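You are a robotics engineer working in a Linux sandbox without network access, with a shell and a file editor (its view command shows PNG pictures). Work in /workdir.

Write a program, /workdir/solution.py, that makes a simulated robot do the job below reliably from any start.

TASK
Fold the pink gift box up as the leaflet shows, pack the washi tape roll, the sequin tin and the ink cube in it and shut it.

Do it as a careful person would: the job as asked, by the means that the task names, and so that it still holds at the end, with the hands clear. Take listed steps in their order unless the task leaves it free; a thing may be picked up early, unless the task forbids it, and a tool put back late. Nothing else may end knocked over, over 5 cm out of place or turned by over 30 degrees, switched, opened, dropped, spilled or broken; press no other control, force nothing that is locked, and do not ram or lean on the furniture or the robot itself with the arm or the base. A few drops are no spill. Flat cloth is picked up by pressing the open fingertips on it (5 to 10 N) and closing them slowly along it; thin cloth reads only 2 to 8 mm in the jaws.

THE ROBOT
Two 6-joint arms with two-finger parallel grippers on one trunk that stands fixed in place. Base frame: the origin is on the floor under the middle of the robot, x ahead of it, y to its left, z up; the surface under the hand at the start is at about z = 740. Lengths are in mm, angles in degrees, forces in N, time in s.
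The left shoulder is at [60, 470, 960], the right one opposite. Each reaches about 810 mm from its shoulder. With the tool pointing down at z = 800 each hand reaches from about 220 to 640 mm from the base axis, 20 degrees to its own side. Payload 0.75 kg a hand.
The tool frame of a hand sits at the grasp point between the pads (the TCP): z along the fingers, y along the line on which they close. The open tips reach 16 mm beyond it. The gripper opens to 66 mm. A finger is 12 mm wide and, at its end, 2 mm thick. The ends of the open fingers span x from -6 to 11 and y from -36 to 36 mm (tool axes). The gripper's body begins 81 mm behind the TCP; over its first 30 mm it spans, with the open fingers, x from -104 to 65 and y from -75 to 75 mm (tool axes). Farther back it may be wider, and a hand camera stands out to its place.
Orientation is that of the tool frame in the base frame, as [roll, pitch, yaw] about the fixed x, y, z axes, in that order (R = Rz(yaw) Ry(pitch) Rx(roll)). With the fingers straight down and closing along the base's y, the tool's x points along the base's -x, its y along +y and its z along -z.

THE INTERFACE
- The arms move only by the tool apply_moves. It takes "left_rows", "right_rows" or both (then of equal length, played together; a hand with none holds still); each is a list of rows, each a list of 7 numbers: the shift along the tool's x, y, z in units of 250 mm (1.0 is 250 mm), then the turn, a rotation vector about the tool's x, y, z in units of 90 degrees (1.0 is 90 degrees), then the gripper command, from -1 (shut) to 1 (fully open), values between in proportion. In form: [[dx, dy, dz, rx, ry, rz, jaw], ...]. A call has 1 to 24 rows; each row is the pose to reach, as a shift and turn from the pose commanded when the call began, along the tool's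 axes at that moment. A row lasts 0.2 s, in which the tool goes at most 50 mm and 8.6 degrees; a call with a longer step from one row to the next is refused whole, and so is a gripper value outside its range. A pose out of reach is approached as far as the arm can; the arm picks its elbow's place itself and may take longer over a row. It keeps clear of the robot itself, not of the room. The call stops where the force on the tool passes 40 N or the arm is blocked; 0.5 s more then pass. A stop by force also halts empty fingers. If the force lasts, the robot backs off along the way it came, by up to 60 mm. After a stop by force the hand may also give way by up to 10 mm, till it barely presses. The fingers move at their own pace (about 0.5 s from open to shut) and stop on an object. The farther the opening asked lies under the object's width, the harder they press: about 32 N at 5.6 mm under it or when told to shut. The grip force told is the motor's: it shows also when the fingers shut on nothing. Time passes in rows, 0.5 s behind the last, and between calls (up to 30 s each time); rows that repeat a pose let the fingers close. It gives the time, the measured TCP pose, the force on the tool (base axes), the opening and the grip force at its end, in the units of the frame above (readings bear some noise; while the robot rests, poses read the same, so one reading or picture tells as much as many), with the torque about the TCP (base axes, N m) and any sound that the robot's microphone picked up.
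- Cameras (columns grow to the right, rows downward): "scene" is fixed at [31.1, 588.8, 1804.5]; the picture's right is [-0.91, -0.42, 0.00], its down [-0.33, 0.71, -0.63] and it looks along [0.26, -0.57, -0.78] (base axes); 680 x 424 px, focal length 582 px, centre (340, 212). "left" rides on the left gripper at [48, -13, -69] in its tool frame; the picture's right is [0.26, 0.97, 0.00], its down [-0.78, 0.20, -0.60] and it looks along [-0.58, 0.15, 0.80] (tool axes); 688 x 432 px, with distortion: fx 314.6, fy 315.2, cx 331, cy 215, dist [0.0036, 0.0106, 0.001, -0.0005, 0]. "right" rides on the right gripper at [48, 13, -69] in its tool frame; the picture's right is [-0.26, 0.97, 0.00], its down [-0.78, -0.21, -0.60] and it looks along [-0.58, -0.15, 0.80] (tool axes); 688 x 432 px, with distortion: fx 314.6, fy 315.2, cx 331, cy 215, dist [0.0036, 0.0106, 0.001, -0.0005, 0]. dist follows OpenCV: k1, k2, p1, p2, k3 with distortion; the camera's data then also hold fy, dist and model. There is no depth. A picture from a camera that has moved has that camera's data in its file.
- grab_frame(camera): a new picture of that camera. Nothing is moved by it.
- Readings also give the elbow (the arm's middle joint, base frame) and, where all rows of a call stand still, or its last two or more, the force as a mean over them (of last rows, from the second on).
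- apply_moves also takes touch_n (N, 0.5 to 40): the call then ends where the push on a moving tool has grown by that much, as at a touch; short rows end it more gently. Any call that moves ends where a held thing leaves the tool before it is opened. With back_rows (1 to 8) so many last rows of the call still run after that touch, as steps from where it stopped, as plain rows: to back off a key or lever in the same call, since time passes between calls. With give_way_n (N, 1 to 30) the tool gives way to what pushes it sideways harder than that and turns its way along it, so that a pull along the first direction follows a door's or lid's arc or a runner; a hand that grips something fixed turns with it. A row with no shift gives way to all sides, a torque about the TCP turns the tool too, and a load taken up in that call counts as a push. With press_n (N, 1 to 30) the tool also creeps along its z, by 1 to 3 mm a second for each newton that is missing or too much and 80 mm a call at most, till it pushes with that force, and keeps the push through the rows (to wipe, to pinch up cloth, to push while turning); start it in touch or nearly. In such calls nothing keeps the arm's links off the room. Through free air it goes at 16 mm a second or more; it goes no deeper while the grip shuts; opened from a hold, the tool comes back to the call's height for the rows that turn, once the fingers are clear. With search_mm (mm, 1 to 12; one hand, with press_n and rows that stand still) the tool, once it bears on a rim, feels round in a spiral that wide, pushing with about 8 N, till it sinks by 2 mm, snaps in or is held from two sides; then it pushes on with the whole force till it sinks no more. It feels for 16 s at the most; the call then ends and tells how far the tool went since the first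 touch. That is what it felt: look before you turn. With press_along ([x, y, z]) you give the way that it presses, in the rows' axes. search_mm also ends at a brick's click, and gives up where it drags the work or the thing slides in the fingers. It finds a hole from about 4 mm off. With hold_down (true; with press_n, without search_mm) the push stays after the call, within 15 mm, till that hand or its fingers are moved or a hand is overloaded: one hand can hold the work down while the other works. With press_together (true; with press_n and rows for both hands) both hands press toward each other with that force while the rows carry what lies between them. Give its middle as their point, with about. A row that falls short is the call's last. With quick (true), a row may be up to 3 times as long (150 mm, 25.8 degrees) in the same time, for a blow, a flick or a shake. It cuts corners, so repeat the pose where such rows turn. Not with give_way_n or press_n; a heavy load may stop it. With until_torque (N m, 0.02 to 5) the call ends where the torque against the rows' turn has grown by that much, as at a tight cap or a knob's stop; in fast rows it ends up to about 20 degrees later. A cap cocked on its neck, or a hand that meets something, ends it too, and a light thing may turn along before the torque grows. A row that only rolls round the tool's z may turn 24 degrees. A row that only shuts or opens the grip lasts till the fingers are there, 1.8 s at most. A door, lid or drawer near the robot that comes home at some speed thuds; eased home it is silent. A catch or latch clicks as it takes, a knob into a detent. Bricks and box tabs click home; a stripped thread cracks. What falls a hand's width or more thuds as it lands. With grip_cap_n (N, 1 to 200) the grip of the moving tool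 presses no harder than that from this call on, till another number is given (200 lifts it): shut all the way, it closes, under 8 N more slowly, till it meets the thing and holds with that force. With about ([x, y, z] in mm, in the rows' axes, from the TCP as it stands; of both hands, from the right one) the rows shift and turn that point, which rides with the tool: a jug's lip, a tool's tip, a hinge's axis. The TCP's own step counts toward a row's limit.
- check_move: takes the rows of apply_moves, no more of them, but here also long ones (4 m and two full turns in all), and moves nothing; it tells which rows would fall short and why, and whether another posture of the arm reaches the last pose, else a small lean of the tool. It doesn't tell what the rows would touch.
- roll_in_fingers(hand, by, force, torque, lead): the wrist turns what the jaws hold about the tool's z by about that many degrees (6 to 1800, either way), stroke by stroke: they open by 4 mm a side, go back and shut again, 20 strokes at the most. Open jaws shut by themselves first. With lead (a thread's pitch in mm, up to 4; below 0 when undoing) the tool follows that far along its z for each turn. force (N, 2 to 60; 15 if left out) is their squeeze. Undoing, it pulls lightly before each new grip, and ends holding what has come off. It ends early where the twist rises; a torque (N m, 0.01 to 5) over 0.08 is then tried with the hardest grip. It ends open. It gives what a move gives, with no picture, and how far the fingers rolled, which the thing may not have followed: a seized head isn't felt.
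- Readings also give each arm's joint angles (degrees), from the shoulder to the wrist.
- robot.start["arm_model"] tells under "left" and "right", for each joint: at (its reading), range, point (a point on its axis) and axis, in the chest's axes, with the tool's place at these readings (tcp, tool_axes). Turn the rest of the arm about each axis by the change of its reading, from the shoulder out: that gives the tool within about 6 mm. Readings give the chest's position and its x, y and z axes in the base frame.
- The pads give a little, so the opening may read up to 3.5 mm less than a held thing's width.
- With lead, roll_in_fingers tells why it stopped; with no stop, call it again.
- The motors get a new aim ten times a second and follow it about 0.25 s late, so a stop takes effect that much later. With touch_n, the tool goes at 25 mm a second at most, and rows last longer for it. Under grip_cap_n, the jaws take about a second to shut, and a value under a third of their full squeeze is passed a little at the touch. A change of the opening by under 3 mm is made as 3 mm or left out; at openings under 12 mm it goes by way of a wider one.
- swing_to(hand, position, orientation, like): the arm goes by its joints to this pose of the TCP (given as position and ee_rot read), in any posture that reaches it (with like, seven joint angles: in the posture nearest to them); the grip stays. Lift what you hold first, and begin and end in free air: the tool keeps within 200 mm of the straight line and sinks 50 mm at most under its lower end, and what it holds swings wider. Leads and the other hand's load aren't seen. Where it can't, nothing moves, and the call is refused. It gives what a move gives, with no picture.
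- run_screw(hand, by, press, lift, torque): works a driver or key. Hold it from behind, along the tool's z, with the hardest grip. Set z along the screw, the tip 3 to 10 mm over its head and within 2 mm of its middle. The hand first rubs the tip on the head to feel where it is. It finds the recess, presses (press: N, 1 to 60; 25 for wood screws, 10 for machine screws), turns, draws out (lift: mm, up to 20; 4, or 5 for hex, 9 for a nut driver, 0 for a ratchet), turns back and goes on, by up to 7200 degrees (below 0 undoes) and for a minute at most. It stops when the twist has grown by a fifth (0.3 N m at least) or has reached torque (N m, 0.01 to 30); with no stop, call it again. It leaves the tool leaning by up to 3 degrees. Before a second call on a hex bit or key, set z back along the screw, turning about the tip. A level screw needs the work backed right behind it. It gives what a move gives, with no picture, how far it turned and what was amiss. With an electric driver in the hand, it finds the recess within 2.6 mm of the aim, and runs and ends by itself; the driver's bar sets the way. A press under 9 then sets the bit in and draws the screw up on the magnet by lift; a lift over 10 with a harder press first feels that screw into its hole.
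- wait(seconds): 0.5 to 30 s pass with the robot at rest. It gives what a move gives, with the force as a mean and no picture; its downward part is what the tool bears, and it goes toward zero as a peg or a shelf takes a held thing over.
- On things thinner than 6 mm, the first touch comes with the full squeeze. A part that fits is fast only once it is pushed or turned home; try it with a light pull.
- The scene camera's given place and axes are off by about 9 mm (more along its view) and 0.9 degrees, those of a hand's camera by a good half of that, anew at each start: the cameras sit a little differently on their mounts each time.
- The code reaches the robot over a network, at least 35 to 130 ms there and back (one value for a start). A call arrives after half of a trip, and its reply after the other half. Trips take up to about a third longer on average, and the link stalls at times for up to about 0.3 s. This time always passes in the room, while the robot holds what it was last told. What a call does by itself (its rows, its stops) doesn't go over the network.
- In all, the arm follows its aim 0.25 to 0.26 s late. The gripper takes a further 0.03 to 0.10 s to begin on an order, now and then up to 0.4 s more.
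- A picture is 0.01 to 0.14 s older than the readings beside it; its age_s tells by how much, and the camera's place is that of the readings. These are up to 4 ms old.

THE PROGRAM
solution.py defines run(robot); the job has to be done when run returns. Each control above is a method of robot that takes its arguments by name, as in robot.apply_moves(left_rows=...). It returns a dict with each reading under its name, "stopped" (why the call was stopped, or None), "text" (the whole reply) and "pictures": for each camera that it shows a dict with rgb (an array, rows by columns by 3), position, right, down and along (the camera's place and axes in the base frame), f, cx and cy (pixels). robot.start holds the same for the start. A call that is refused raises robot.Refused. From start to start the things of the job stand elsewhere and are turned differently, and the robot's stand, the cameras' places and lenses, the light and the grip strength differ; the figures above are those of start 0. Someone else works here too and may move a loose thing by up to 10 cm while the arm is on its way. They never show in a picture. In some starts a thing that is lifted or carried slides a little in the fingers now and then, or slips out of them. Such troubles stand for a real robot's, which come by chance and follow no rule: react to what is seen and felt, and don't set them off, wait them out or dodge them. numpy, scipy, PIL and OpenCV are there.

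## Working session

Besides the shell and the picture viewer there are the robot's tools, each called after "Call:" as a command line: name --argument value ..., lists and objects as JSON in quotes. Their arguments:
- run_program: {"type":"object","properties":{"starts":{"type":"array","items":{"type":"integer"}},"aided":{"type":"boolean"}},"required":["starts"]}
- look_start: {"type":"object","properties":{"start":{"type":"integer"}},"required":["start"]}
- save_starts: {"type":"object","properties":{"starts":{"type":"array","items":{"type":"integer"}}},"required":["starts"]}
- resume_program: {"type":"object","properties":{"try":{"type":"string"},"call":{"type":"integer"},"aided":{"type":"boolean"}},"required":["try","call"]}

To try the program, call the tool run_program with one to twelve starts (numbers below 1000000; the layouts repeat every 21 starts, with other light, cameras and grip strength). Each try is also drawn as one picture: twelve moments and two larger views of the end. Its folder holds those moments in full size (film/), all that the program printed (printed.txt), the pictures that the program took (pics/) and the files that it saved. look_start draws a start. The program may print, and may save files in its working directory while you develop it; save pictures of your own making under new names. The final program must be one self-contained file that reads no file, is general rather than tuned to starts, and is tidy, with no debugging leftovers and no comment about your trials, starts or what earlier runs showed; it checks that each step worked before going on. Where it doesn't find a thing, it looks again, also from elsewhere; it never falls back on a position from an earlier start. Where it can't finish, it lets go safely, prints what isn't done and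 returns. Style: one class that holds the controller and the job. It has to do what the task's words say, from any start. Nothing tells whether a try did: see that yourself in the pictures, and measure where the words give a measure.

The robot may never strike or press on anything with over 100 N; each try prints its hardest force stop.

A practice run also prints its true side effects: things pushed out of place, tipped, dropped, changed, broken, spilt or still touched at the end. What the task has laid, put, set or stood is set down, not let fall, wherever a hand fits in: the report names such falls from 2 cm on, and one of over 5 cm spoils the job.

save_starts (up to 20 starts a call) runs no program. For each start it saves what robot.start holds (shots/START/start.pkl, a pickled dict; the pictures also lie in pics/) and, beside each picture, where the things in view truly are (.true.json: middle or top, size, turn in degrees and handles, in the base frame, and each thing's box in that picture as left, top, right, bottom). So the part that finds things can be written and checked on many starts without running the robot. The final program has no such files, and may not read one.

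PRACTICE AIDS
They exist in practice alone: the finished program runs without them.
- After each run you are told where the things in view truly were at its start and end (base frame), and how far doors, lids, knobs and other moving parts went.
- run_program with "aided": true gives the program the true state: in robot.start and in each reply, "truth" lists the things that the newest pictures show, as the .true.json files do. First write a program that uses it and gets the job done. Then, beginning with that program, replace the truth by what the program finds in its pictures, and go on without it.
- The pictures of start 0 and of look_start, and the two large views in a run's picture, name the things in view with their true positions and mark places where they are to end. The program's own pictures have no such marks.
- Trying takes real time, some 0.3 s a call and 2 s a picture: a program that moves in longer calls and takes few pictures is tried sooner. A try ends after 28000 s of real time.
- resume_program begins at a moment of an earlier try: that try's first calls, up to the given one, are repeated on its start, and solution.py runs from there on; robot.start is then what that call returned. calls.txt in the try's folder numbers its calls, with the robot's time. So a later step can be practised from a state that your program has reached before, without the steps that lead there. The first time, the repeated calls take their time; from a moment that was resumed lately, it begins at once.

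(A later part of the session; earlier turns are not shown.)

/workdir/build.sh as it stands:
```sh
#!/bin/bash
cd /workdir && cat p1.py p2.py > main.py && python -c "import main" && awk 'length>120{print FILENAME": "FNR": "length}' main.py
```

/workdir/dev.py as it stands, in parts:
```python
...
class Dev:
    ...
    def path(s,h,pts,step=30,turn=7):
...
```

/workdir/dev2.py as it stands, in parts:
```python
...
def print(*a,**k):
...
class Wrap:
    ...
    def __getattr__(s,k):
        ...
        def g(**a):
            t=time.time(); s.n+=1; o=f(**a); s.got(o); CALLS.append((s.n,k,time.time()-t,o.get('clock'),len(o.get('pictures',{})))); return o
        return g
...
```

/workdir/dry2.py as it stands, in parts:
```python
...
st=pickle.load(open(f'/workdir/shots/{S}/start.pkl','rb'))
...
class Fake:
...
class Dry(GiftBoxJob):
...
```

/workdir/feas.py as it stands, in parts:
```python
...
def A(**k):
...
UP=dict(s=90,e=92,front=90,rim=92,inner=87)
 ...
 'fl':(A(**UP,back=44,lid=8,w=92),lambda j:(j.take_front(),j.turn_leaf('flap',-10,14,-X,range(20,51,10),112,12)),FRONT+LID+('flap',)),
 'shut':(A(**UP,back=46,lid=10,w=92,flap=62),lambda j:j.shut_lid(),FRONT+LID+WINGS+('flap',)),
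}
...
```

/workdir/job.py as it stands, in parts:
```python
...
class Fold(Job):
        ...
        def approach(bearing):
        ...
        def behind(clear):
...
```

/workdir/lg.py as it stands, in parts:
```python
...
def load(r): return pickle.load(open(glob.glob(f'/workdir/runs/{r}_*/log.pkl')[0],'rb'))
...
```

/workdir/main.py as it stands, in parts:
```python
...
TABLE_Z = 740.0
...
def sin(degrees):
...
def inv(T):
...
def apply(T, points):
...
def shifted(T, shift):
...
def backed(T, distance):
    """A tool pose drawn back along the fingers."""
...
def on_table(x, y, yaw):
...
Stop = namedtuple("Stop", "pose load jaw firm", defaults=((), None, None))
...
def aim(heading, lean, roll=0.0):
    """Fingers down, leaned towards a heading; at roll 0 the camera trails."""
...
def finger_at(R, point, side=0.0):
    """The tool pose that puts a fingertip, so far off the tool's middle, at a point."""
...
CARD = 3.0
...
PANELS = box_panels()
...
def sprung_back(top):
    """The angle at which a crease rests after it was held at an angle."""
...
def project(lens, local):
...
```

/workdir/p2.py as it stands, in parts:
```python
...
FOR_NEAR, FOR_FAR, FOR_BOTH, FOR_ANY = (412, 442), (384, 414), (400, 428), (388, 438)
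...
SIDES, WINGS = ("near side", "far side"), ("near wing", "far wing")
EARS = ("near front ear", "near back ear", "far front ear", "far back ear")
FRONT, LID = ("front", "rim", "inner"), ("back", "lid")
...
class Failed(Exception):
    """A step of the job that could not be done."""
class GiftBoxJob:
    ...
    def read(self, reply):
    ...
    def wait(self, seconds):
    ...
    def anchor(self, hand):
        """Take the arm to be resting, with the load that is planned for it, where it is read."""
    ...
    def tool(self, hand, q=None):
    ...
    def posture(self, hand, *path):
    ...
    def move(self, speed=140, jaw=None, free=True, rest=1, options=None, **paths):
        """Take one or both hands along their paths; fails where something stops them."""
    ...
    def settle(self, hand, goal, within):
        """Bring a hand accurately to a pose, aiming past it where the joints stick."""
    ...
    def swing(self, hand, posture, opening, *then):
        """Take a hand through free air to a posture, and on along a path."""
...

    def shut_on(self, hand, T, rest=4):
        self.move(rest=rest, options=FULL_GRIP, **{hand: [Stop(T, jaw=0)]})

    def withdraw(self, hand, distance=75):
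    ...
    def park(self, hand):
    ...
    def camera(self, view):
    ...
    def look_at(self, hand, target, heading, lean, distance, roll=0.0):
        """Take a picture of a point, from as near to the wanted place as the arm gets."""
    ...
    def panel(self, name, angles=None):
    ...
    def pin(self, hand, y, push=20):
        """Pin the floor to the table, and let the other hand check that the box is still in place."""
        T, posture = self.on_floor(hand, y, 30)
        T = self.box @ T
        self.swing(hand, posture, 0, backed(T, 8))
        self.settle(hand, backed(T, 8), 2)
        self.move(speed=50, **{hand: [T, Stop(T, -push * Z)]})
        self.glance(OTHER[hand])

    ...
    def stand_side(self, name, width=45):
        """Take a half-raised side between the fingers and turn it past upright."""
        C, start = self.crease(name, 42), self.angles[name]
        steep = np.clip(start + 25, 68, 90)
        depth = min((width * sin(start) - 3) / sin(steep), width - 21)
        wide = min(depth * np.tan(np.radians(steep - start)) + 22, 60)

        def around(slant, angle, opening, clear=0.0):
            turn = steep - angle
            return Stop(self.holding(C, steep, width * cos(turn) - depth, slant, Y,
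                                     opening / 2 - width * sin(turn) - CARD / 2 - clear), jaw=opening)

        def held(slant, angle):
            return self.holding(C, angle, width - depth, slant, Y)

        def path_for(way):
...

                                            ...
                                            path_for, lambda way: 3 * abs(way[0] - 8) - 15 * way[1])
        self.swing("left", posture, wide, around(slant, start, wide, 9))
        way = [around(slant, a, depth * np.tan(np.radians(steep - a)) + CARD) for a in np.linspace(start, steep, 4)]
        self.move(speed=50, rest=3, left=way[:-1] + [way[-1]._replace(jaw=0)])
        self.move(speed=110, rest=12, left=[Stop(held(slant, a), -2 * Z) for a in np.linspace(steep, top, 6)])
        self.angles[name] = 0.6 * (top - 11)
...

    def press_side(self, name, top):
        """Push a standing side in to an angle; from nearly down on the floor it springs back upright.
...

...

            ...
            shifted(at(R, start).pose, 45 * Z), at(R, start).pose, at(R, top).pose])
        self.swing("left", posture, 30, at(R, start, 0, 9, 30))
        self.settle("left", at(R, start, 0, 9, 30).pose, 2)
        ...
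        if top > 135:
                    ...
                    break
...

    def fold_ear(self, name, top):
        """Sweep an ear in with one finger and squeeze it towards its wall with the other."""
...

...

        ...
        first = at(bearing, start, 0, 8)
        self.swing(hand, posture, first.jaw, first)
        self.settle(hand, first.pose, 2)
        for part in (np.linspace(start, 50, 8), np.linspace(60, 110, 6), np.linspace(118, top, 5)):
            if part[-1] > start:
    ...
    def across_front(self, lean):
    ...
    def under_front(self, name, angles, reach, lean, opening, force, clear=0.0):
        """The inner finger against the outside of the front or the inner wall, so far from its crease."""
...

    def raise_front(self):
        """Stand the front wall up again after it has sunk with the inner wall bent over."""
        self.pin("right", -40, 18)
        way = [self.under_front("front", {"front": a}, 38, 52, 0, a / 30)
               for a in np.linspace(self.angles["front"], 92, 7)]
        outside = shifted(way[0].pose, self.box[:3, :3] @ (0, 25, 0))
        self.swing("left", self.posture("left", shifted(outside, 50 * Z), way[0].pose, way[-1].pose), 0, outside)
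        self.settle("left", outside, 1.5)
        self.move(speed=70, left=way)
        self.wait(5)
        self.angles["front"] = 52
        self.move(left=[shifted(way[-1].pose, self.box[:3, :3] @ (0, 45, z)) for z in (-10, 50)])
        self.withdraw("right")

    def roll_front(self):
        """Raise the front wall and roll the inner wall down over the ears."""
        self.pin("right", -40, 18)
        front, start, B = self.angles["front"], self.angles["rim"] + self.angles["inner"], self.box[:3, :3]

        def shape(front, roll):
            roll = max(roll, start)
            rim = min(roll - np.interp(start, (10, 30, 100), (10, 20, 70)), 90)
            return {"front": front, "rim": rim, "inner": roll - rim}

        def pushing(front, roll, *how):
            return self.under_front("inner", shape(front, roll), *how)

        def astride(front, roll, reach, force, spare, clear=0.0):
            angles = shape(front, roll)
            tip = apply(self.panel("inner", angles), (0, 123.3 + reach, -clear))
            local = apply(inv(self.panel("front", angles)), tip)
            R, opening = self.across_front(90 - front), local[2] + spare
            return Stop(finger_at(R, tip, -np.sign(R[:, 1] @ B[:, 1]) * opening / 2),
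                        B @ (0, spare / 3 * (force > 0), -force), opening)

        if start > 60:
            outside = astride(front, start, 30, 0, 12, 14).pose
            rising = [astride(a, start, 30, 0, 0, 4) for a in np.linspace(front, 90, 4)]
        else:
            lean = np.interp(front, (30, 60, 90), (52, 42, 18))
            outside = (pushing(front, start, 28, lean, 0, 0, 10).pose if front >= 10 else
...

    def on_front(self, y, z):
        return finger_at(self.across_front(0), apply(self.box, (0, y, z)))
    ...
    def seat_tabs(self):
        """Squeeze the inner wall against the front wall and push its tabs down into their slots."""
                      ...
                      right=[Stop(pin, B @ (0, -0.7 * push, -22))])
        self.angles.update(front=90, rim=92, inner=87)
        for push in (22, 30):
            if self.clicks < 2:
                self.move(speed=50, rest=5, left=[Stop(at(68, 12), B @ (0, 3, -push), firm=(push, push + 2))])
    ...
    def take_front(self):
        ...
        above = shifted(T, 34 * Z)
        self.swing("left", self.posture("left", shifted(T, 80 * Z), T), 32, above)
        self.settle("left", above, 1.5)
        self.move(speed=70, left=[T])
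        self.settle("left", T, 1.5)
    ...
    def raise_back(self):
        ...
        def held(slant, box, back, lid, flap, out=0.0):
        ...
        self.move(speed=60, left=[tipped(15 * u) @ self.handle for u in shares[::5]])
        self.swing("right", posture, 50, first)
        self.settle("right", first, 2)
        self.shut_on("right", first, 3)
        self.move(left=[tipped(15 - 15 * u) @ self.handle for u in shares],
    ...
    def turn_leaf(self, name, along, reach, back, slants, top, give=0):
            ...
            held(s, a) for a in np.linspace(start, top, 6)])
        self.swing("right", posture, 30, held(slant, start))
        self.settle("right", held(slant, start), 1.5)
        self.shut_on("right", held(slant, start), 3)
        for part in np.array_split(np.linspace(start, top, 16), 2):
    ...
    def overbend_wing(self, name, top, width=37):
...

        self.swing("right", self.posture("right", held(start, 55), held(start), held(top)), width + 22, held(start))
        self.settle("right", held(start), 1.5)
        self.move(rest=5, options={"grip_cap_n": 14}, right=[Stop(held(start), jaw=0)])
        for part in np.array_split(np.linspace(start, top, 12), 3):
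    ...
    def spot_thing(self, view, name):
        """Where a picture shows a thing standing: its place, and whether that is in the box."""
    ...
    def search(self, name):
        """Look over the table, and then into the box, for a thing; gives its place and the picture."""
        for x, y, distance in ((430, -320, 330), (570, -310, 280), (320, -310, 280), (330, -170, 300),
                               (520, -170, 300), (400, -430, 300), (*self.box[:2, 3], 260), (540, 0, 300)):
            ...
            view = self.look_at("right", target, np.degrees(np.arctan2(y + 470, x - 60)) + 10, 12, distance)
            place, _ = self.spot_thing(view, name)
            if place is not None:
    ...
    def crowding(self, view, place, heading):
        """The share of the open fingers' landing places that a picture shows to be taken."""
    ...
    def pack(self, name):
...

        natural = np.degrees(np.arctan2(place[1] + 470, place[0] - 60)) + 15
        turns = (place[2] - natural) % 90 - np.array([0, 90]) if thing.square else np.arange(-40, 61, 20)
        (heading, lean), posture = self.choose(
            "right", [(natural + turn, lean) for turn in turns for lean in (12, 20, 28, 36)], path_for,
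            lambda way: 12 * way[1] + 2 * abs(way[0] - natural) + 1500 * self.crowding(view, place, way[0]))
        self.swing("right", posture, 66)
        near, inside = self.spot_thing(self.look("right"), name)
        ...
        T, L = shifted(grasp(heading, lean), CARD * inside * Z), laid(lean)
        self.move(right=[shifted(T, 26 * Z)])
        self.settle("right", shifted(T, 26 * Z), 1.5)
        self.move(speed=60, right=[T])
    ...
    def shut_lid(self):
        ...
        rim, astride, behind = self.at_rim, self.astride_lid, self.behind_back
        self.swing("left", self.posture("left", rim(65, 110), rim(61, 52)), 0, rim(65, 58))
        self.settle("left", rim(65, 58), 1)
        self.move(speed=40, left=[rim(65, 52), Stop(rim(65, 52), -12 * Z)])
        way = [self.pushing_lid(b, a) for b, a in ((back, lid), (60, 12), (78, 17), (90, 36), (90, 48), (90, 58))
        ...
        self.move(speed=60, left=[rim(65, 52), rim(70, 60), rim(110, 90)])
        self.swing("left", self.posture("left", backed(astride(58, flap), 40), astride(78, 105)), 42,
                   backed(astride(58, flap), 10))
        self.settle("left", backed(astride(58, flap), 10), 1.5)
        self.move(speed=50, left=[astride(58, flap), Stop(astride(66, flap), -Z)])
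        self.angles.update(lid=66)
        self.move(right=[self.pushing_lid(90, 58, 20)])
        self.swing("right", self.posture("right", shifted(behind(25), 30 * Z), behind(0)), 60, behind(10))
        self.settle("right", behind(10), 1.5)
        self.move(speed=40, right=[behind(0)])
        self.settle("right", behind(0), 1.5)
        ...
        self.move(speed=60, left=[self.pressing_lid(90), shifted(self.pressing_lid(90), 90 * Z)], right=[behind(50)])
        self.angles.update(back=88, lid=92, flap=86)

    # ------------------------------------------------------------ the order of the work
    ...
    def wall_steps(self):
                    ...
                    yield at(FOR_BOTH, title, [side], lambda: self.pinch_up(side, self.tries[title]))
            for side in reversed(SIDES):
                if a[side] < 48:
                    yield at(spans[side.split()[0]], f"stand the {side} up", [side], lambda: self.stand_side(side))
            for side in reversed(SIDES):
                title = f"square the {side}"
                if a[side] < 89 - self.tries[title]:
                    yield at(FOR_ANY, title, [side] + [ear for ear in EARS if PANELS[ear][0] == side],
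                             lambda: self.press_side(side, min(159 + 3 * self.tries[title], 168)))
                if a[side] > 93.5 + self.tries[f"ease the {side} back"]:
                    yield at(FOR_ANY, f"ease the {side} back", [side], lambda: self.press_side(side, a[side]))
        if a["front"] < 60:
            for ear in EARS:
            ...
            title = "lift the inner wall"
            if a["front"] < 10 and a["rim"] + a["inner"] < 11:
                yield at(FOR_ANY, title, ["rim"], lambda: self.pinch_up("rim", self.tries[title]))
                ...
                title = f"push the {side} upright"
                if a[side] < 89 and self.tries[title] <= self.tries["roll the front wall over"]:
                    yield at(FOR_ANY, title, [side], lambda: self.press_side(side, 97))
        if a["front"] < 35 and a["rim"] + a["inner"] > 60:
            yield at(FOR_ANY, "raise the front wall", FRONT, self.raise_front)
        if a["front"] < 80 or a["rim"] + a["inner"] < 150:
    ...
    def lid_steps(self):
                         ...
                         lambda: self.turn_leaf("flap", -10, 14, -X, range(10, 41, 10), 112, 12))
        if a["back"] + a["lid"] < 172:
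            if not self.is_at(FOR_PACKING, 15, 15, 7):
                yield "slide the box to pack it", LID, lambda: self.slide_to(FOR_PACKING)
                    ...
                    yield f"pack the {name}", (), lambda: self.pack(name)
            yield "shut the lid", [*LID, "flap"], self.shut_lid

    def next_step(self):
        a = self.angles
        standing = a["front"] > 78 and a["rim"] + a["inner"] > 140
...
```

View /workdir/runs/080_start16/film.png

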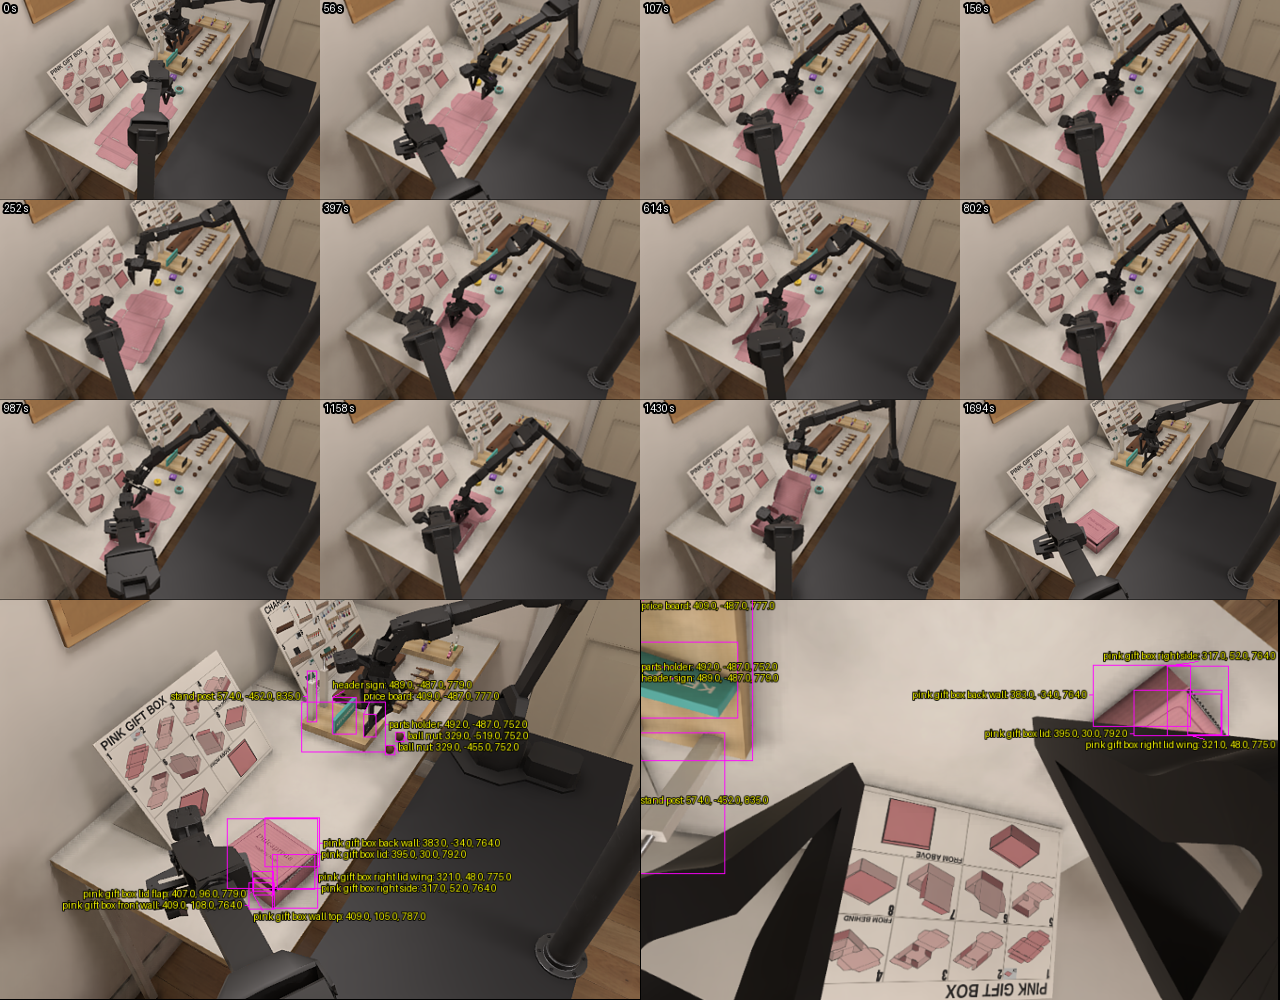

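```bash
cd /workdir && grep shut_lid runs/080_start16/trace.txt | sed -E 's/shut_lid//; s/, /,/g; s/ +/ /g' | cut -c1-120; grep cal runs/080_start16/trace.txt | cut -c1-90; cat feas.py | head -40
```

```text
 #889 :1591 l [0,64,54] F [-2,0,21] op 0.0 26 [400. 26. -11.] 0
 #893 :1598 r [1,-200,99] F [-1,0,-4] op 0.0 25 [400. 26. -11.] 0
 #895 :1598 r [1,-133,143] F [0,-2,-4] op 0.0 25 BW58 LID11 [400. 26. -11.] 0
 #897 :1598 r [0,-75,143] F [-3,-5,1] op 0.0 25 BW78 LID14 [400. 26. -11.] 0
 #899 :1598 r [-1,-20,122] F [-3,-7,3] op 0.0 25 BW91 LID33 [400. 26. -11.] 0
 #901 :1598 r [-1,-8,106] F [-2,-6,4] op 0.0 25 LID46 [400. 26. -11.] 0
 #903 :1598 r [0,-5,92] F [-4,-5,4] op 0.0 25 LID56 [400. 26. -11.] 0
 #905 :1600 l [-2,111,90] F [2,-1,-3] op 0.0 26 [400. 26. -11.] 0
 #915 :1604 l [-9,41,90] F [4,0,2] op 42.5 0 LID69 [390. 23. -9.] 0
 #917 :1606 r [2,-16,109] F [4,7,-3] op 0.0 25 [389. 21. -9.] 0
 #926 :1609 r [0,-81,30] F [-3,-7,4] op 60.5 0 FLAP67 [389. 22. -8.] 0
 #929 :1611 l [-12,30,63] F [-3,6,2] op 42.8 1 BW86 LID81 FLAP116 [384. 26. -11.] 0
 #936 :1613 l [-1,42,57] F [2,1,6] op 42.5 0 LID84 FLAP96 fBE89 [395. 27. -11.] 0
 #938 :1614 l [-3,53,61] F [-8,5,1] op 59.8 0 FLAP91 [396. 38. -11.] 0
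 #940 :1615 l [-2,54,52] F [-4,3,24] op 60.1 1
 #940 :1615 r [0,-77,36] F [4,4,-5] op 60.5 0 LID89 FLAP90 [396. 38. -11.] 0
 #943 :1617 l [-3,56,129] F [0,0,-4] op 59.8 0
 #943 :1617 r [0,-126,34] F [3,4,-6] op 60.5 0 [396. 37. -11.] 0
#24 cal True [406.6  42.    0.5] gauge [ 0.6  1.  -0.5] offs [-1.  -0.7  0.7  3.  -0.7 -4.
"""python feas.py 3 0 step [step..]: feasibility of steps over box places"""
import sys,io,contextlib,itertools
from multiprocessing import Pool
from dry2 import *
import dry2
def A(**k):
    a=dict(FLAT)
    for n,v in k.items():
        for m in {'s':SIDES,'e':EARS,'w':WINGS}.get(n,[n]): a[m]=v
    return a
UP=dict(s=90,e=92,front=90,rim=92,inner=87)
ST={'pn':(A(),lambda j:j.pinch_up('near side'),['near side']),'pf':(A(),lambda j:j.pinch_up('far side'),['far side']),
 'pn2':(A(s=5),lambda j:(j.eased.add('near side'),j.pinch_up('near side')),['near side']),'pf2':(A(s=5),lambda j:(j.eased.add('far side'),j.pinch_up('far side')),['far side']),
 'sn':(A(s=26),lambda j:j.stand_side('near side'),['near side']),'sf':(A(s=26),lambda j:j.stand_side('far side'),['far side']),
 'qn':(A(s=62),lambda j:j.press_side('near side',163),['near side','near front ear','near back ear']),'qf':(A(s=62),lambda j:j.press_side('far side',163),['far side','far front ear','far back ear']),
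 **{'e'+str(i):(A(s=92,e=-36),lambda j,e=e:j.fold_ear(e,160),[e]) for i,e in enumerate(EARS)},
 'pi':(A(s=90,e=92),lambda j:(j.eased.add('rim'),j.pinch_up('rim')),FRONT),'roll':(A(s=90,e=92,rim=21),lambda j:j.roll_front(),FRONT),
 'roll2':(A(s=90,e=92,front=52,rim=25,inner=60),lambda j:j.roll_front(),FRONT),'roll3':(A(s=90,e=92,front=40,rim=30,inner=80),lambda j:j.roll_front(),FRONT),'roll4':(A(s=90,e=92,front=30,rim=25,inner=20),lambda j:j.roll_front(),FRONT),'rf':(A(s=90,e=92,front=14,rim=30,inner=78),lambda j:j.raise_front(),FRONT),'nn':(A(s=85,e=92,rim=22),lambda j:j.press_side('near side',97),['near side']),'nf':(A(s=85,e=92,rim=22),lambda j:j.press_side('far side',97),['far side']),
 'tf':(A(**UP),lambda j:j.take_front(),FRONT),
 'rb':(A(**UP),lambda j:(j.take_front(),j.raise_back()),FRONT+LID+('flap',)),
 **{'w'+str(i):(A(**UP,back=44,lid=8),lambda j,w=w:(j.take_front(),j.turn_leaf(w,-205,15,-Y,(55,),122)),FRONT+(w,)) for i,w in enumerate(WINGS)},
 **{'o'+str(i):(A(**UP,back=44,lid=8,w=72),lambda j,w=w:(j.take_front(),j.overbend_wing(w,161)),FRONT+(w,)) for i,w in enumerate(WINGS)},
 'fl':(A(**UP,back=44,lid=8,w=92),lambda j:(j.take_front(),j.turn_leaf('flap',-10,14,-X,range(20,51,10),112,12)),FRONT+LID+('flap',)),
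 'shut':(A(**UP,back=46,lid=10,w=92,flap=62),lambda j:j.shut_lid(),FRONT+LID+WINGS+('flap',)),
}
def one(a):
    k,pl=a; j=Dry(Fake()); j.box=on_table(*pl); j.angles,f,j.creases=dict(ST[k][0]),ST[k][1],ST[k][2]; SEEN.clear(); o=io.StringIO(); ch=[]
    c0=j.choose
    def choose(h,cs,*a,**kw):
        r=c0(h,cs,*a,**kw)
        if len(cs)>1 and np.size(r[0])<4: ch.append(r[0])
        return r
    j.choose=choose
    with contextlib.redirect_stdout(io.StringIO()): j.observe()
    with contextlib.redirect_stdout(o):
        try: f(j); r='ok'
        except Failed as e: r='FAIL '+str(e)
    return k,pl,r,ch,[l.split('|')[1] for l in o.getvalue().splitlines() if '|' in l]
def run(keys,places,warn=True):
    with Pool(2) as P:
```

```bash
cd /workdir && python - <<'EOF'
s=open('p2.py').read()
def rep(a,b,n=1):
    global s
    assert s.count(a)==n,(s.count(a),a)
    s=s.replace(a,b)
def between(a,b,new):
    global s
    i=s.index(a); j=s.index(b,i); s=s[:i]+new+s[j:]
rep('''        self.move(speed=50, **{hand: [T, Stop(T, -push * Z)]})
''','''        self.move(speed=50, **{hand: [T] + 3 * [Stop(T, -push * Z)] + [Stop(T, -push * Z, firm=(push, push + 3))]})
''')
rep('''        self.swing("left", posture, wide, around(slant, start, wide, 9))
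        way = [around(slant, a, depth * np.tan(np.radians(steep - a)) + CARD) for a in np.linspace(start, steep, 4)]
        self.move(speed=50, rest=3, left=way[:-1] + [way[-1]._replace(jaw=0)])
''','''        first = around(slant, start, wide, 9)
        self.approach("left", posture, wide, backed(first.pose, depth + 8))
        way = [around(slant, a, depth * np.tan(np.radians(steep - a)) + CARD) for a in np.linspace(start, steep, 4)]
        self.move(speed=50, rest=3, left=[first] + way[:-1] + [way[-1]._replace(jaw=0)])
''')
rep('''    def shut_on(self''','''    def approach(self, hand, posture, opening, goal, within=1.5):
        """Swing to a posture, go on to a pose near the work and settle there."""
        self.swing(hand, posture, opening, goal)
        self.settle(hand, goal, within)

    def shut_on(self''')
between('''        self.swing("left", posture, 30, at(R, start, 0, 9, 30))''','''    def fold_ear(''','''        first = at(R, start, 0, 10, 32)
        self.approach("left", posture, first.jaw, shifted(first.pose, 20 * Z), 2)
        self.move(speed=60, left=[first] + [
            at(R, a, np.interp(a - start, (0, 10, 60), (0, 2, 5)), 0, 13 if a > 100 else 24)
            for a in np.linspace(start, min(top, 135), 8)])
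        if top > 135:
            for angle, force in zip(np.r_[np.linspace(135, top, 4)[1:], top, top], range(10, 20 + top - 155, 3)):
                self.move(speed=40, rest=2, left=[at(R, angle, force)])
                if (at(R, top).pose - self.tool("left"))[:3, 3] @ self.panel(name, {name: top})[:3, 2] < 1:
                    break
            self.wait(5)
            self.angles.update({name: sprung_back(top) - 3, **{e: -30 for e in EARS if PANELS[e][0] == name}})
        else:
            self.settle("left", at(R, top, 0, 0, 24).pose, 1)
        last = at(R, 90, 0, 8, 32)
        self.move(speed=80, left=[at(R, a, 0, 0, 13 if a > 125 else 26) for a in np.linspace(top, 95, 6)]
                  + [last, shifted(last.pose, 45 * Z)])
        self.withdraw("right")

''')
between('''    def raise_front(self):''','''    def on_front(self''','''    def raise_front(self):
        """Bend the front wall's own crease, pushing far from it: under the inner wall, or high on the wall itself."""
        self.pin("right", -40, 18)
        front, roll = self.angles["front"], self.angles["rim"] + self.angles["inner"]
        if front < 12:
            way = [self.under_front("inner", {"front": a, "rim": 0, "inner": roll + min(a / 4, 8)}, 28 + a / 18,
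                                    np.interp(a, (30, 86), (52, 35)), 0, 0.5 + a / 45) for a in np.linspace(0, 86, 8)]
        else:
            way = [self.under_front("front", {"front": a}, 38, 52, 0, a / 30) for a in np.linspace(front, 90, 7)]
        outside = shifted(way[0].pose, self.box[:3, :3] @ (0, 26, 2))
        self.approach("left", self.posture("left", shifted(outside, 50 * Z), way[0].pose, way[-1].pose), 0, outside)
        self.move(speed=60, left=way)
        self.wait(4)
        self.angles["front"] = 48
        self.move(speed=90, left=[stop.pose for stop in way[:2:-1]] + [backed(way[3].pose, 60)])
        self.withdraw("right")

    def roll_front(self):
        """Stand the front wall up and roll the inner wall down over the ears.

        The push starts close to the inner wall's crease and wipes away from it, so that the rim bends first.
        """
        self.pin("right", -35, 18)
        front, start, B = self.angles["front"], self.angles["rim"] + self.angles["inner"], self.box[:3, :3]

        def shape(front, roll):
            roll = max(roll, start)
            rim = np.clip(roll - np.interp(start, (10, 30, 100), (18, 30, 70)), 0, 90)
            return {"front": front, "rim": rim, "inner": roll - rim}

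        def pushing(front, roll, *how):
            return self.under_front("inner", shape(front, roll), *how)

        def astride(front, roll, reach, force, spare, clear=0.0):
            angles = shape(front, roll)
            tip = apply(self.panel("inner", angles), (0, 123.3 + reach, -clear))
            local = apply(inv(self.panel("front", angles)), tip)
            R, opening = self.across_front(90 - front), local[2] + spare
            return Stop(finger_at(R, tip, -np.sign(R[:, 1] @ B[:, 1]) * opening / 2),
                        B @ (0, spare / 3 * (force > 0), -force), opening)

        if start > 60:
            outside = astride(front, start, 30, 0, 12, 14)
            rising = [astride(a, start, 30, 0, 0, 4) for a in np.linspace(front, 90, 4)]
        else:
            outside = pushing(front, start, 9, np.interp(front, (45, 90), (50, 36)), 40, 0, 10)
            rising = [pushing(a, start + a / 10 - 4, 9, np.interp(a, (45, 90), (50, 36)), 40, a / 18 - 1.5)
                      for a in np.linspace(front, 90, 4)]
            rising += [pushing(90, *p) for p in ((start + 35, 12, 30, 42, 8), (85, 17, 18, 46, 8), (105, 24, 6, 50, 6))]
        down = [astride(90, *p) for p in ((122, 30, 4, 6), (138, 29, 4, 2), (152, 28, 3, 0))]
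        self.approach("left", self.posture("left", backed(outside.pose, 50), rising[-1].pose, down[-1].pose),
                      outside.jaw, outside.pose)
        for part in [rising[:4]] + [[stop] for stop in rising[4:] + down]:
            self.move(speed=70, free=False, left=part)
        self.load["left"], self.clicks = np.zeros(6), 0
        self.anchor("left")
        self.seat_tabs()

''')
rep('''        self.pin("right", -40, 18)
        self.swing("left", self.posture("left", self.on_front(60, 90), self.on_front(60, 14)), 40,
                   self.on_front(60, 58))
        self.settle("left", self.on_front(60, 58), 1.5)
''','''        self.pin("right", -35, 18)
        self.approach("left", self.posture("left", self.on_front(60, 90), self.on_front(60, 14)), 40,
                      self.on_front(60, 58))
''')
rep('''        self.angles.update(front=90, rim=92, inner=87)
        for push in (22, 30):
''','''        if self.opening("left") > 13:
            raise Failed("the inner wall did not close")
        self.angles.update(front=90, rim=90, inner=90)
        for push in (22, 30):
''')
rep('''        self.swing(hand, posture, 0, backed(T, 8))
        self.settle(hand, backed(T, 8), 2)
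''','''        self.approach(hand, posture, 0, backed(T, 8), 2)
''')
rep('''        self.swing(hand, posture, first.jaw, first)
        self.settle(hand, first.pose, 2)
''','''        self.approach(hand, posture, first.jaw, first.pose, 2)
''')
rep('''        self.swing("left", self.posture("left", shifted(T, 80 * Z), T), 32, above)
        self.settle("left", above, 1.5)
''','''        self.approach("left", self.posture("left", shifted(T, 80 * Z), T), 32, above)
''')
rep('''        self.swing("right", posture, 50, first)
        self.settle("right", first, 2)
''','''        self.approach("right", posture, 50, first, 2)
''')
rep('''        self.swing("right", posture, 30, held(slant, start))
        self.settle("right", held(slant, start), 1.5)
''','''        self.approach("right", posture, 30, held(slant, start))
''')
rep('''        self.swing("right", self.posture("right", held(start, 55), held(start), held(top)), width + 22, held(start))
        self.settle("right", held(start), 1.5)
''','''        self.approach("right", self.posture("right", held(start, 55), held(start), held(top)), width + 22, held(start))
''')
rep('''        self.swing("left", self.posture("left", rim(65, 110), rim(61, 52)), 0, rim(65, 58))
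        self.settle("left", rim(65, 58), 1)
''','''        self.approach("left", self.posture("left", rim(65, 110), rim(61, 52)), 0, rim(65, 58), 1)
''')
rep('''        self.swing("left", self.posture("left", backed(astride(58, flap), 40), astride(78, 105)), 42,
                   backed(astride(58, flap), 10))
        self.settle("left", backed(astride(58, flap), 10), 1.5)
''','''        self.approach("left", self.posture("left", backed(astride(58, flap), 40), astride(78, 105)), 42,
                      backed(astride(58, flap), 10))
''')
rep('''        self.swing("right", self.posture("right", shifted(behind(25), 30 * Z), behind(0)), 60, behind(10))
        self.settle("right", behind(10), 1.5)
''','''        self.approach("right", self.posture("right", shifted(behind(25), 30 * Z), behind(0)), 60, behind(10))
''')
# search
between('''        for x, y, distance in ((430, -320, 330)''','''            place, _ = self.spot_thing(view, name)''','''        for x, y, heading, distance in ((430, -320, 85, 330), (330, -320, 85, 280), (570, -310, 30, 280),
                                        (300, -190, 70, 300), (540, -170, 45, 300), (430, -440, -50, 330),
                                        (*self.box[:2, 3], 60, 260), (540, 40, 55, 300), (300, 40, 75, 300)):
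            view = self.look_at("right", np.array([x, y, TABLE_Z + 10]), heading, 12, distance)
''')
# final press
rep('''        self.angles.update(back=88, lid=92, flap=86)
''','''        self.angles.update(back=88, lid=90, flap=88)

    def press_lid_home(self):
        """Press the lid, with its flap tucked in, down level with the rim."""
        def at(z):
            return self.box @ finger_at(aim(-90, 20, 90), (0, 35, z))

        above = at(58 + 107 * sin(max(180 - self.angles["back"] - self.angles["lid"], 0)))
        self.approach("left", self.posture("left", backed(above, 40), at(46)), 0, above)
        self.move(speed=30, rest=2, left=[at(52), Stop(at(47), -3 * Z)])
        self.settle("left", at(46.5), 1)
        self.wait(4)
        self.move(speed=50, left=[at(50), at(110)])
        self.angles.update(back=88, lid=92)
''')
rep('''        if a["back"] + a["lid"] < 172:
''','''        if a["back"] + a["lid"] < 164:
''')
rep('''            yield "shut the lid", [*LID, "flap"], self.shut_lid
''','''            yield "shut the lid", [*LID, "flap"], self.shut_lid
        if not self.tries["press the lid home"] or a["back"] + a["lid"] < 178 - self.tries["press the lid home"]:
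            yield "press the lid home", LID, self.press_lid_home
''')
rep('''                             lambda: self.press_side(side, min(159 + 3 * self.tries[title], 168)))
                if a[side] > 93.5 + self.tries[f"ease the {side} back"]:
                    yield at(FOR_ANY, f"ease the {side} back", [side], lambda: self.press_side(side, a[side]))
''','''                             lambda: self.press_side(side, min(155 + 3 * self.tries[title], 164)))
''')
rep('''a["rim"] + a["inner"] < 11:''','''a["rim"] + a["inner"] < 13:''')
rep('''                if a[side] < 89 and self.tries[title] <= self.tries["roll the front wall over"]:
                    yield at(FOR_ANY, title, [side], lambda: self.press_side(side, 97))
        if a["front"] < 35 and a["rim"] + a["inner"] > 60:
''','''                if a[side] < 88.5 - self.tries[title] and self.tries[title] < 3:
                    yield at(FOR_ANY, title, [side], lambda: self.press_side(side, 97))
        if a["front"] < 32:
''')
open('p2.py','w').write(s)
d=open('dev2.py').read()
d=d.replace("CALLS.append((s.n,k,time.time()-t,o.get('clock'),len(o.get('pictures',{}))))","CALLS.append((s.n,k,time.time()-t,o.get('clock'),{x:y for x,y in o.items() if x not in('pictures','truth')},{x:y for x,y in a.items() if not x.endswith('rows')},[(f.name,f.lineno) for f in traceback.extract_stack() if f.filename.endswith('main.py')][2:]))")
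open('dev2.py','w').write(d)
f=open('feas.py').read()
f=f.replace("'roll':(A(s=90,e=92,rim=21),","'r1':(A(s=90,e=92,rim=21),lambda j:j.raise_front(),FRONT),'r0':(A(s=90,e=92,rim=13),lambda j:j.raise_front(),FRONT),'home':(A(**UP,back=87,lid=88,w=92,flap=88),lambda j:j.press_lid_home(),LID),'roll':(A(s=90,e=92,front=48,rim=21),")
open('feas.py','w').write(f)
EOF
./build.sh; tail -12 feas.py; python dry2.py 4 2 | tail -20
```

```text
    with contextlib.redirect_stdout(o):
        try: f(j); r='ok'
        except Failed as e: r='FAIL '+str(e)
    return k,pl,r,ch,[l.split('|')[1] for l in o.getvalue().splitlines() if '|' in l]
def run(keys,places,warn=True):
    with Pool(2) as P:
        for k,pl,r,ch,W in P.imap(one,[(k,p) for k in keys for p in places]):
            if warn or r!='ok': print(k,pl,r,*ch,*(W if warn else []))
def corners(c,d): return [tuple(c)]+[tuple(int(v) for v in np.array(c)+np.array(s)*d) for s in itertools.product((-1,1),repeat=3)]
if __name__=='__main__':
    a=sys.argv[3:]; c=eval(a[0]); d=eval(a[1])
    run(a[2].split(','),corners(c,d) if d else [c],'-w' in a)
! square the far side | swing:884<approach:888 l [('leaflet/', 4)]
! square the far side | press_side:1202 l [('leaflet/', -2)]
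! fold the flap in | turn_leaf:1441 r [('cam/near wing', 0)]
! fold the flap in | turn_leaf:1444 r [('cam/near wing', 0)]
The box is folded, packed and shut.
dry ok 1071 s 409 calls
```

```bash
cd /workdir && python - <<'EOF'
s=open('p2.py').read()
def between(a,b,new):
    global s
    i=s.index(a); j=s.index(b,i); s=s[:i]+new+s[j:]
between('''            for side in reversed(SIDES):
                if a[side] < 48:''','''        if a["front"] < 60:''','''            for side in reversed(SIDES):
                title, span = f"square the {side}", spans[side.split()[0]]
                if a[side] < 48:
                    yield at(span, f"stand the {side} up", [side], lambda: self.stand_side(side))
                if a[side] < 88.5 - self.tries[title]:
                    yield at(span, title, [side] + [ear for ear in EARS if PANELS[ear][0] == side],
                             lambda: self.press_side(side, min(155 + 3 * self.tries[title], 164)))
''')
open('p2.py','w').write(s)
EOF
./build.sh; timeout 550 python feas.py 3 0 "(413,48,5)" "(25,15,5)" r1,r0,roll,roll2,rf -w | cut -c1-170 | grep -v "ok$" | head -30;  python feas.py 3 0 "(395,30,-12)" "(18,18,7)" home -w | cut -c1-170
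```

```text
home (395, 30, -12) ok
home (377, 12, -19) ok
home (377, 12, -5) ok
home (377, 48, -19) ok
home (377, 48, -5) ok
home (413, 12, -19) ok
home (413, 12, -5) ok
home (413, 48, -19) ok
home (413, 48, -5) ok
```

```bash
cd /workdir && cat > t4.py <<'EOF'
from feas import *
j=Dry(Fake()); j.box=on_table(413,48,5); j.creases=FRONT
mv=j.move
def move(*a,**k):
    f=sys._getframe(1).f_code.co_name
    if f in('raise_front','roll_front'):
        for p in k['left']:
            p=p if isinstance(p,Stop) else Stop(p); T=inv(j.box)@p.pose; o=p.jaw or 0
            tips=sorted([apply(T,(3,s*o/2,TIP))[1:].round().tolist() for s in(-1,1)])
            print(f[:4],tips if o else tips[0],'lean',round(np.degrees(np.arctan2(-T[1,2],-T[2,2]))),np.round(j.box[:3,:3].T@np.r_[p.load,0,0,0][:3])[1:])
    mv(*a,**k)
j.move=move
j.angles=A(s=90,e=92,rim=17,inner=5); j.raise_front()
j.angles=A(s=90,e=92,front=48,rim=17,inner=5); j.seat_tabs=lambda:0; j.roll_front()
j.angles=A(**UP,back=44,lid=8,w=92,flap=62); j.box=on_table(395,25,-12); j.park('left')
lens=st['pictures']['right']; G=np.array([(x,y,750) for y in range(-480,100,40) for x in range(220,700,30)],float); seen=np.zeros(len(G),int)
def spot(v,name):
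    global k; k+=1
    L=apply(inv(j.camera(v)),G); p=project(lens,L); ok=(p[:,0]>40)&(p[:,0]<648)&(p[:,1]>30)&(p[:,1]<175)&(L[:,2]>50)&(L[:,2]<500)
    seen[(seen==0)&ok]=k; return None,False
k=0; j.spot_thing=spot
try: j.search('ink cube')
except Failed as e: print(e)
print(seen.reshape(-1,16))
EOF
python t4.py 3 0
```

```text
rais [156.0, 3.0] lean 52 [-0.  0.]
rais [151.0, 22.0] lean 52 [-0.  1.]
rais [141.0, 43.0] lean 52 [-1.  1.]
rais [127.0, 59.0] lean 50 [-1.  1.]
rais [114.0, 70.0] lean 46 [-2.  0.]
rais [98.0, 78.0] lean 42 [-2. -0.]
rais [81.0, 83.0] lean 39 [-2. -1.]
rais [63.0, 84.0] lean 35 [-2. -1.]
rais [63.0, 84.0] lean 35 [0. 0.]
rais [81.0, 83.0] lean 39 [0. 0.]
rais [98.0, 78.0] lean 42 [0. 0.]
rais [114.0, 70.0] lean 46 [0. 0.]
rais [127.0, 59.0] lean 50 [0. 0.]
rais [173.0, 98.0] lean 50 [0. 0.]
roll [[112.0, 48.0], [138.0, 17.0]] lean 49 [-1.  0.]
roll [[99.0, 56.0], [128.0, 28.0]] lean 45 [-2.  0.]
roll [[85.0, 61.0], [115.0, 35.0]] lean 40 [-3. -1.]
roll [[69.0, 62.0], [102.0, 39.0]] lean 36 [-3. -2.]
roll [[59.0, 60.0], [95.0, 39.0]] lean 30 [-4. -7.]
roll [[49.0, 53.0], [93.0, 39.0]] lean 18 [-1. -8.]
roll [[41.0, 44.0], [91.0, 39.0]] lean 6 [ 2. -6.]
roll [[39.0, 32.0], [79.0, 32.0]] lean 0 [ 2. -4.]
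roll [[44.0, 26.0], [75.0, 26.0]] lean 0 [ 1. -4.]
roll [[51.0, 23.0], [73.0, 23.0]] lean 0 [ 0. -3.]
!  | swing:882<look_at:936 r [('finger/flap', 0)]
the ink cube was not found
[[6 6 6 6 6 6 6 6 6 0 0 3 3 3 3 0]
 [6 6 6 6 6 6 6 6 2 1 1 1 1 1 1 0]
 [0 0 0 6 2 2 1 1 1 1 1 1 1 1 1 1]
 [0 2 1 1 1 1 1 1 1 1 1 1 1 1 1 1]
 [1 1 1 1 1 1 1 1 1 1 1 1 1 3 5 5]
 [1 1 1 1 1 1 1 1 1 3 3 3 3 3 5 6]
 [1 1 1 1 1 1 4 4 4 3 3 3 3 5 0 0]
 [1 1 1 4 4 4 4 4 5 3 3 3 3 5 0 0]
 [4 4 4 4 4 4 0 0 3 3 3 3 3 8 8 8]
 [4 4 4 4 0 0 0 5 3 3 3 3 7 8 8 8]
 [4 4 0 0 9 9 5 5 5 3 3 3 8 8 8 8]
 [4 0 9 9 9 7 5 5 5 5 3 3 8 8 8 0]
 [9 9 9 9 7 5 5 5 5 5 8 8 8 8 0 0]
 [9 9 7 7 7 5 5 5 5 8 8 8 8 0 0 0]
 [9 7 7 7 7 7 5 5 5 8 8 0 0 0 0 0]]
```

```bash
cd /workdir && python - <<'EOF'
s=open('p2.py').read()
s=s.replace("""(300, -190, 70, 300), (540, -170, 45, 300), (430, -440, -50, 330),
                                        (*self.box[:2, 3], 60, 260), (540, 40, 55, 300), (300, 40, 75, 300)):""","""(300, -190, 70, 350), (540, -170, 45, 350), (430, -440, -50, 350),
                                        (*self.box[:2, 3], 60, 300), (540, 40, 55, 350), (300, 40, 75, 350)):""")
open('p2.py','w').write(s)
EOF
./build.sh; python t4.py 3 0 | grep -E "^!|not found"; python dry2.py 7 3 | tail; cat > solution.py <<'EOF'
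import sys; sys.path.insert(0,'/workdir')
from dev2 import *
W=dict.fromkeys('roll_front seat_tabs raise_front shut_lid press_lid_home'.split(),'own')
W.update(dict.fromkeys('pinch_up press_side fold_ear raise_back overbend_wing pack'.split(),None))
def run(robot):
    start(robot,watch=W,most=4,limit=1750)
EOF
```

```text
!  | swing:882<look_at:936 r [('finger/flap', 0)]
the ink cube was not found
! square the far side | press_side:1202 l [('leaflet/', 5)]
! fold the flap in | turn_leaf:1441 r [('cam/near wing', 0)]
! fold the flap in | turn_leaf:1444 r [('cam/near wing', 0)]
! pack the ink cube | pack:1533 r [('leaflet/', -6)]
! pack the ink cube | pack:1535 r [('leaflet/', -19)]
! pack the ink cube | shut_on:892<pack:1537 r [('leaflet/', -13)]
The box is folded, packed and shut.
dry ok 1071 s 408 calls
```

```bash
cd /workdir && python - <<'EOF'
s=open('p2.py').read()
def rep(a,b,n=1):
    global s
    assert s.count(a)==n,(s.count(a),a)
    s=s.replace(a,b)
rep('''        natural = np.degrees(np.arctan2(place[1] + 470, place[0] - 60)) + 15
''','''        def penalty(way):
            towards_leaflet = max(place[0] + 38 * abs(sin(way[0])) - 595, 0)
            return (12 * way[1] + 2 * abs(way[0] - natural) + 20 * towards_leaflet
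                    + 1500 * self.crowding(view, place, way[0]))

        natural = np.degrees(np.arctan2(place[1] + 470, place[0] - 60)) + 15
''')
rep(''' for lean in (12, 20, 28, 36)], path_for,
            lambda way: 12 * way[1] + 2 * abs(way[0] - natural) + 1500 * self.crowding(view, place, way[0]))
''',''' for lean in (12, 20, 28, 36)], path_for, penalty)
''')
rep('''        self.move(right=[shifted(T, 26 * Z)])
''','''        self.move(right=[Stop(shifted(T, 26 * Z), jaw=min(thing.width + 20, 66))])
''')
open('p2.py','w').write(s)
EOF
./build.sh; sed -i 's/    global k; k+=1/    global k; k+=1; print("view",k)/' t4.py; python t4.py 3 0 | grep -B1 -E "^!"; python dry2.py 7 3 | tail -5
```

```text
roll [[51.0, 23.0], [73.0, 23.0]] lean 0 [ 0. -3.]
!  | swing:882<look_at:936 r [('finger/flap', 0)]
! fold the flap in | turn_leaf:1444 r [('cam/near wing', 0)]
! pack the ink cube | pack:1539 r [('leaflet/', -8)]
! pack the ink cube | shut_on:892<pack:1541 r [('leaflet/', -8)]
The box is folded, packed and shut.
dry ok 1076 s 409 calls
```

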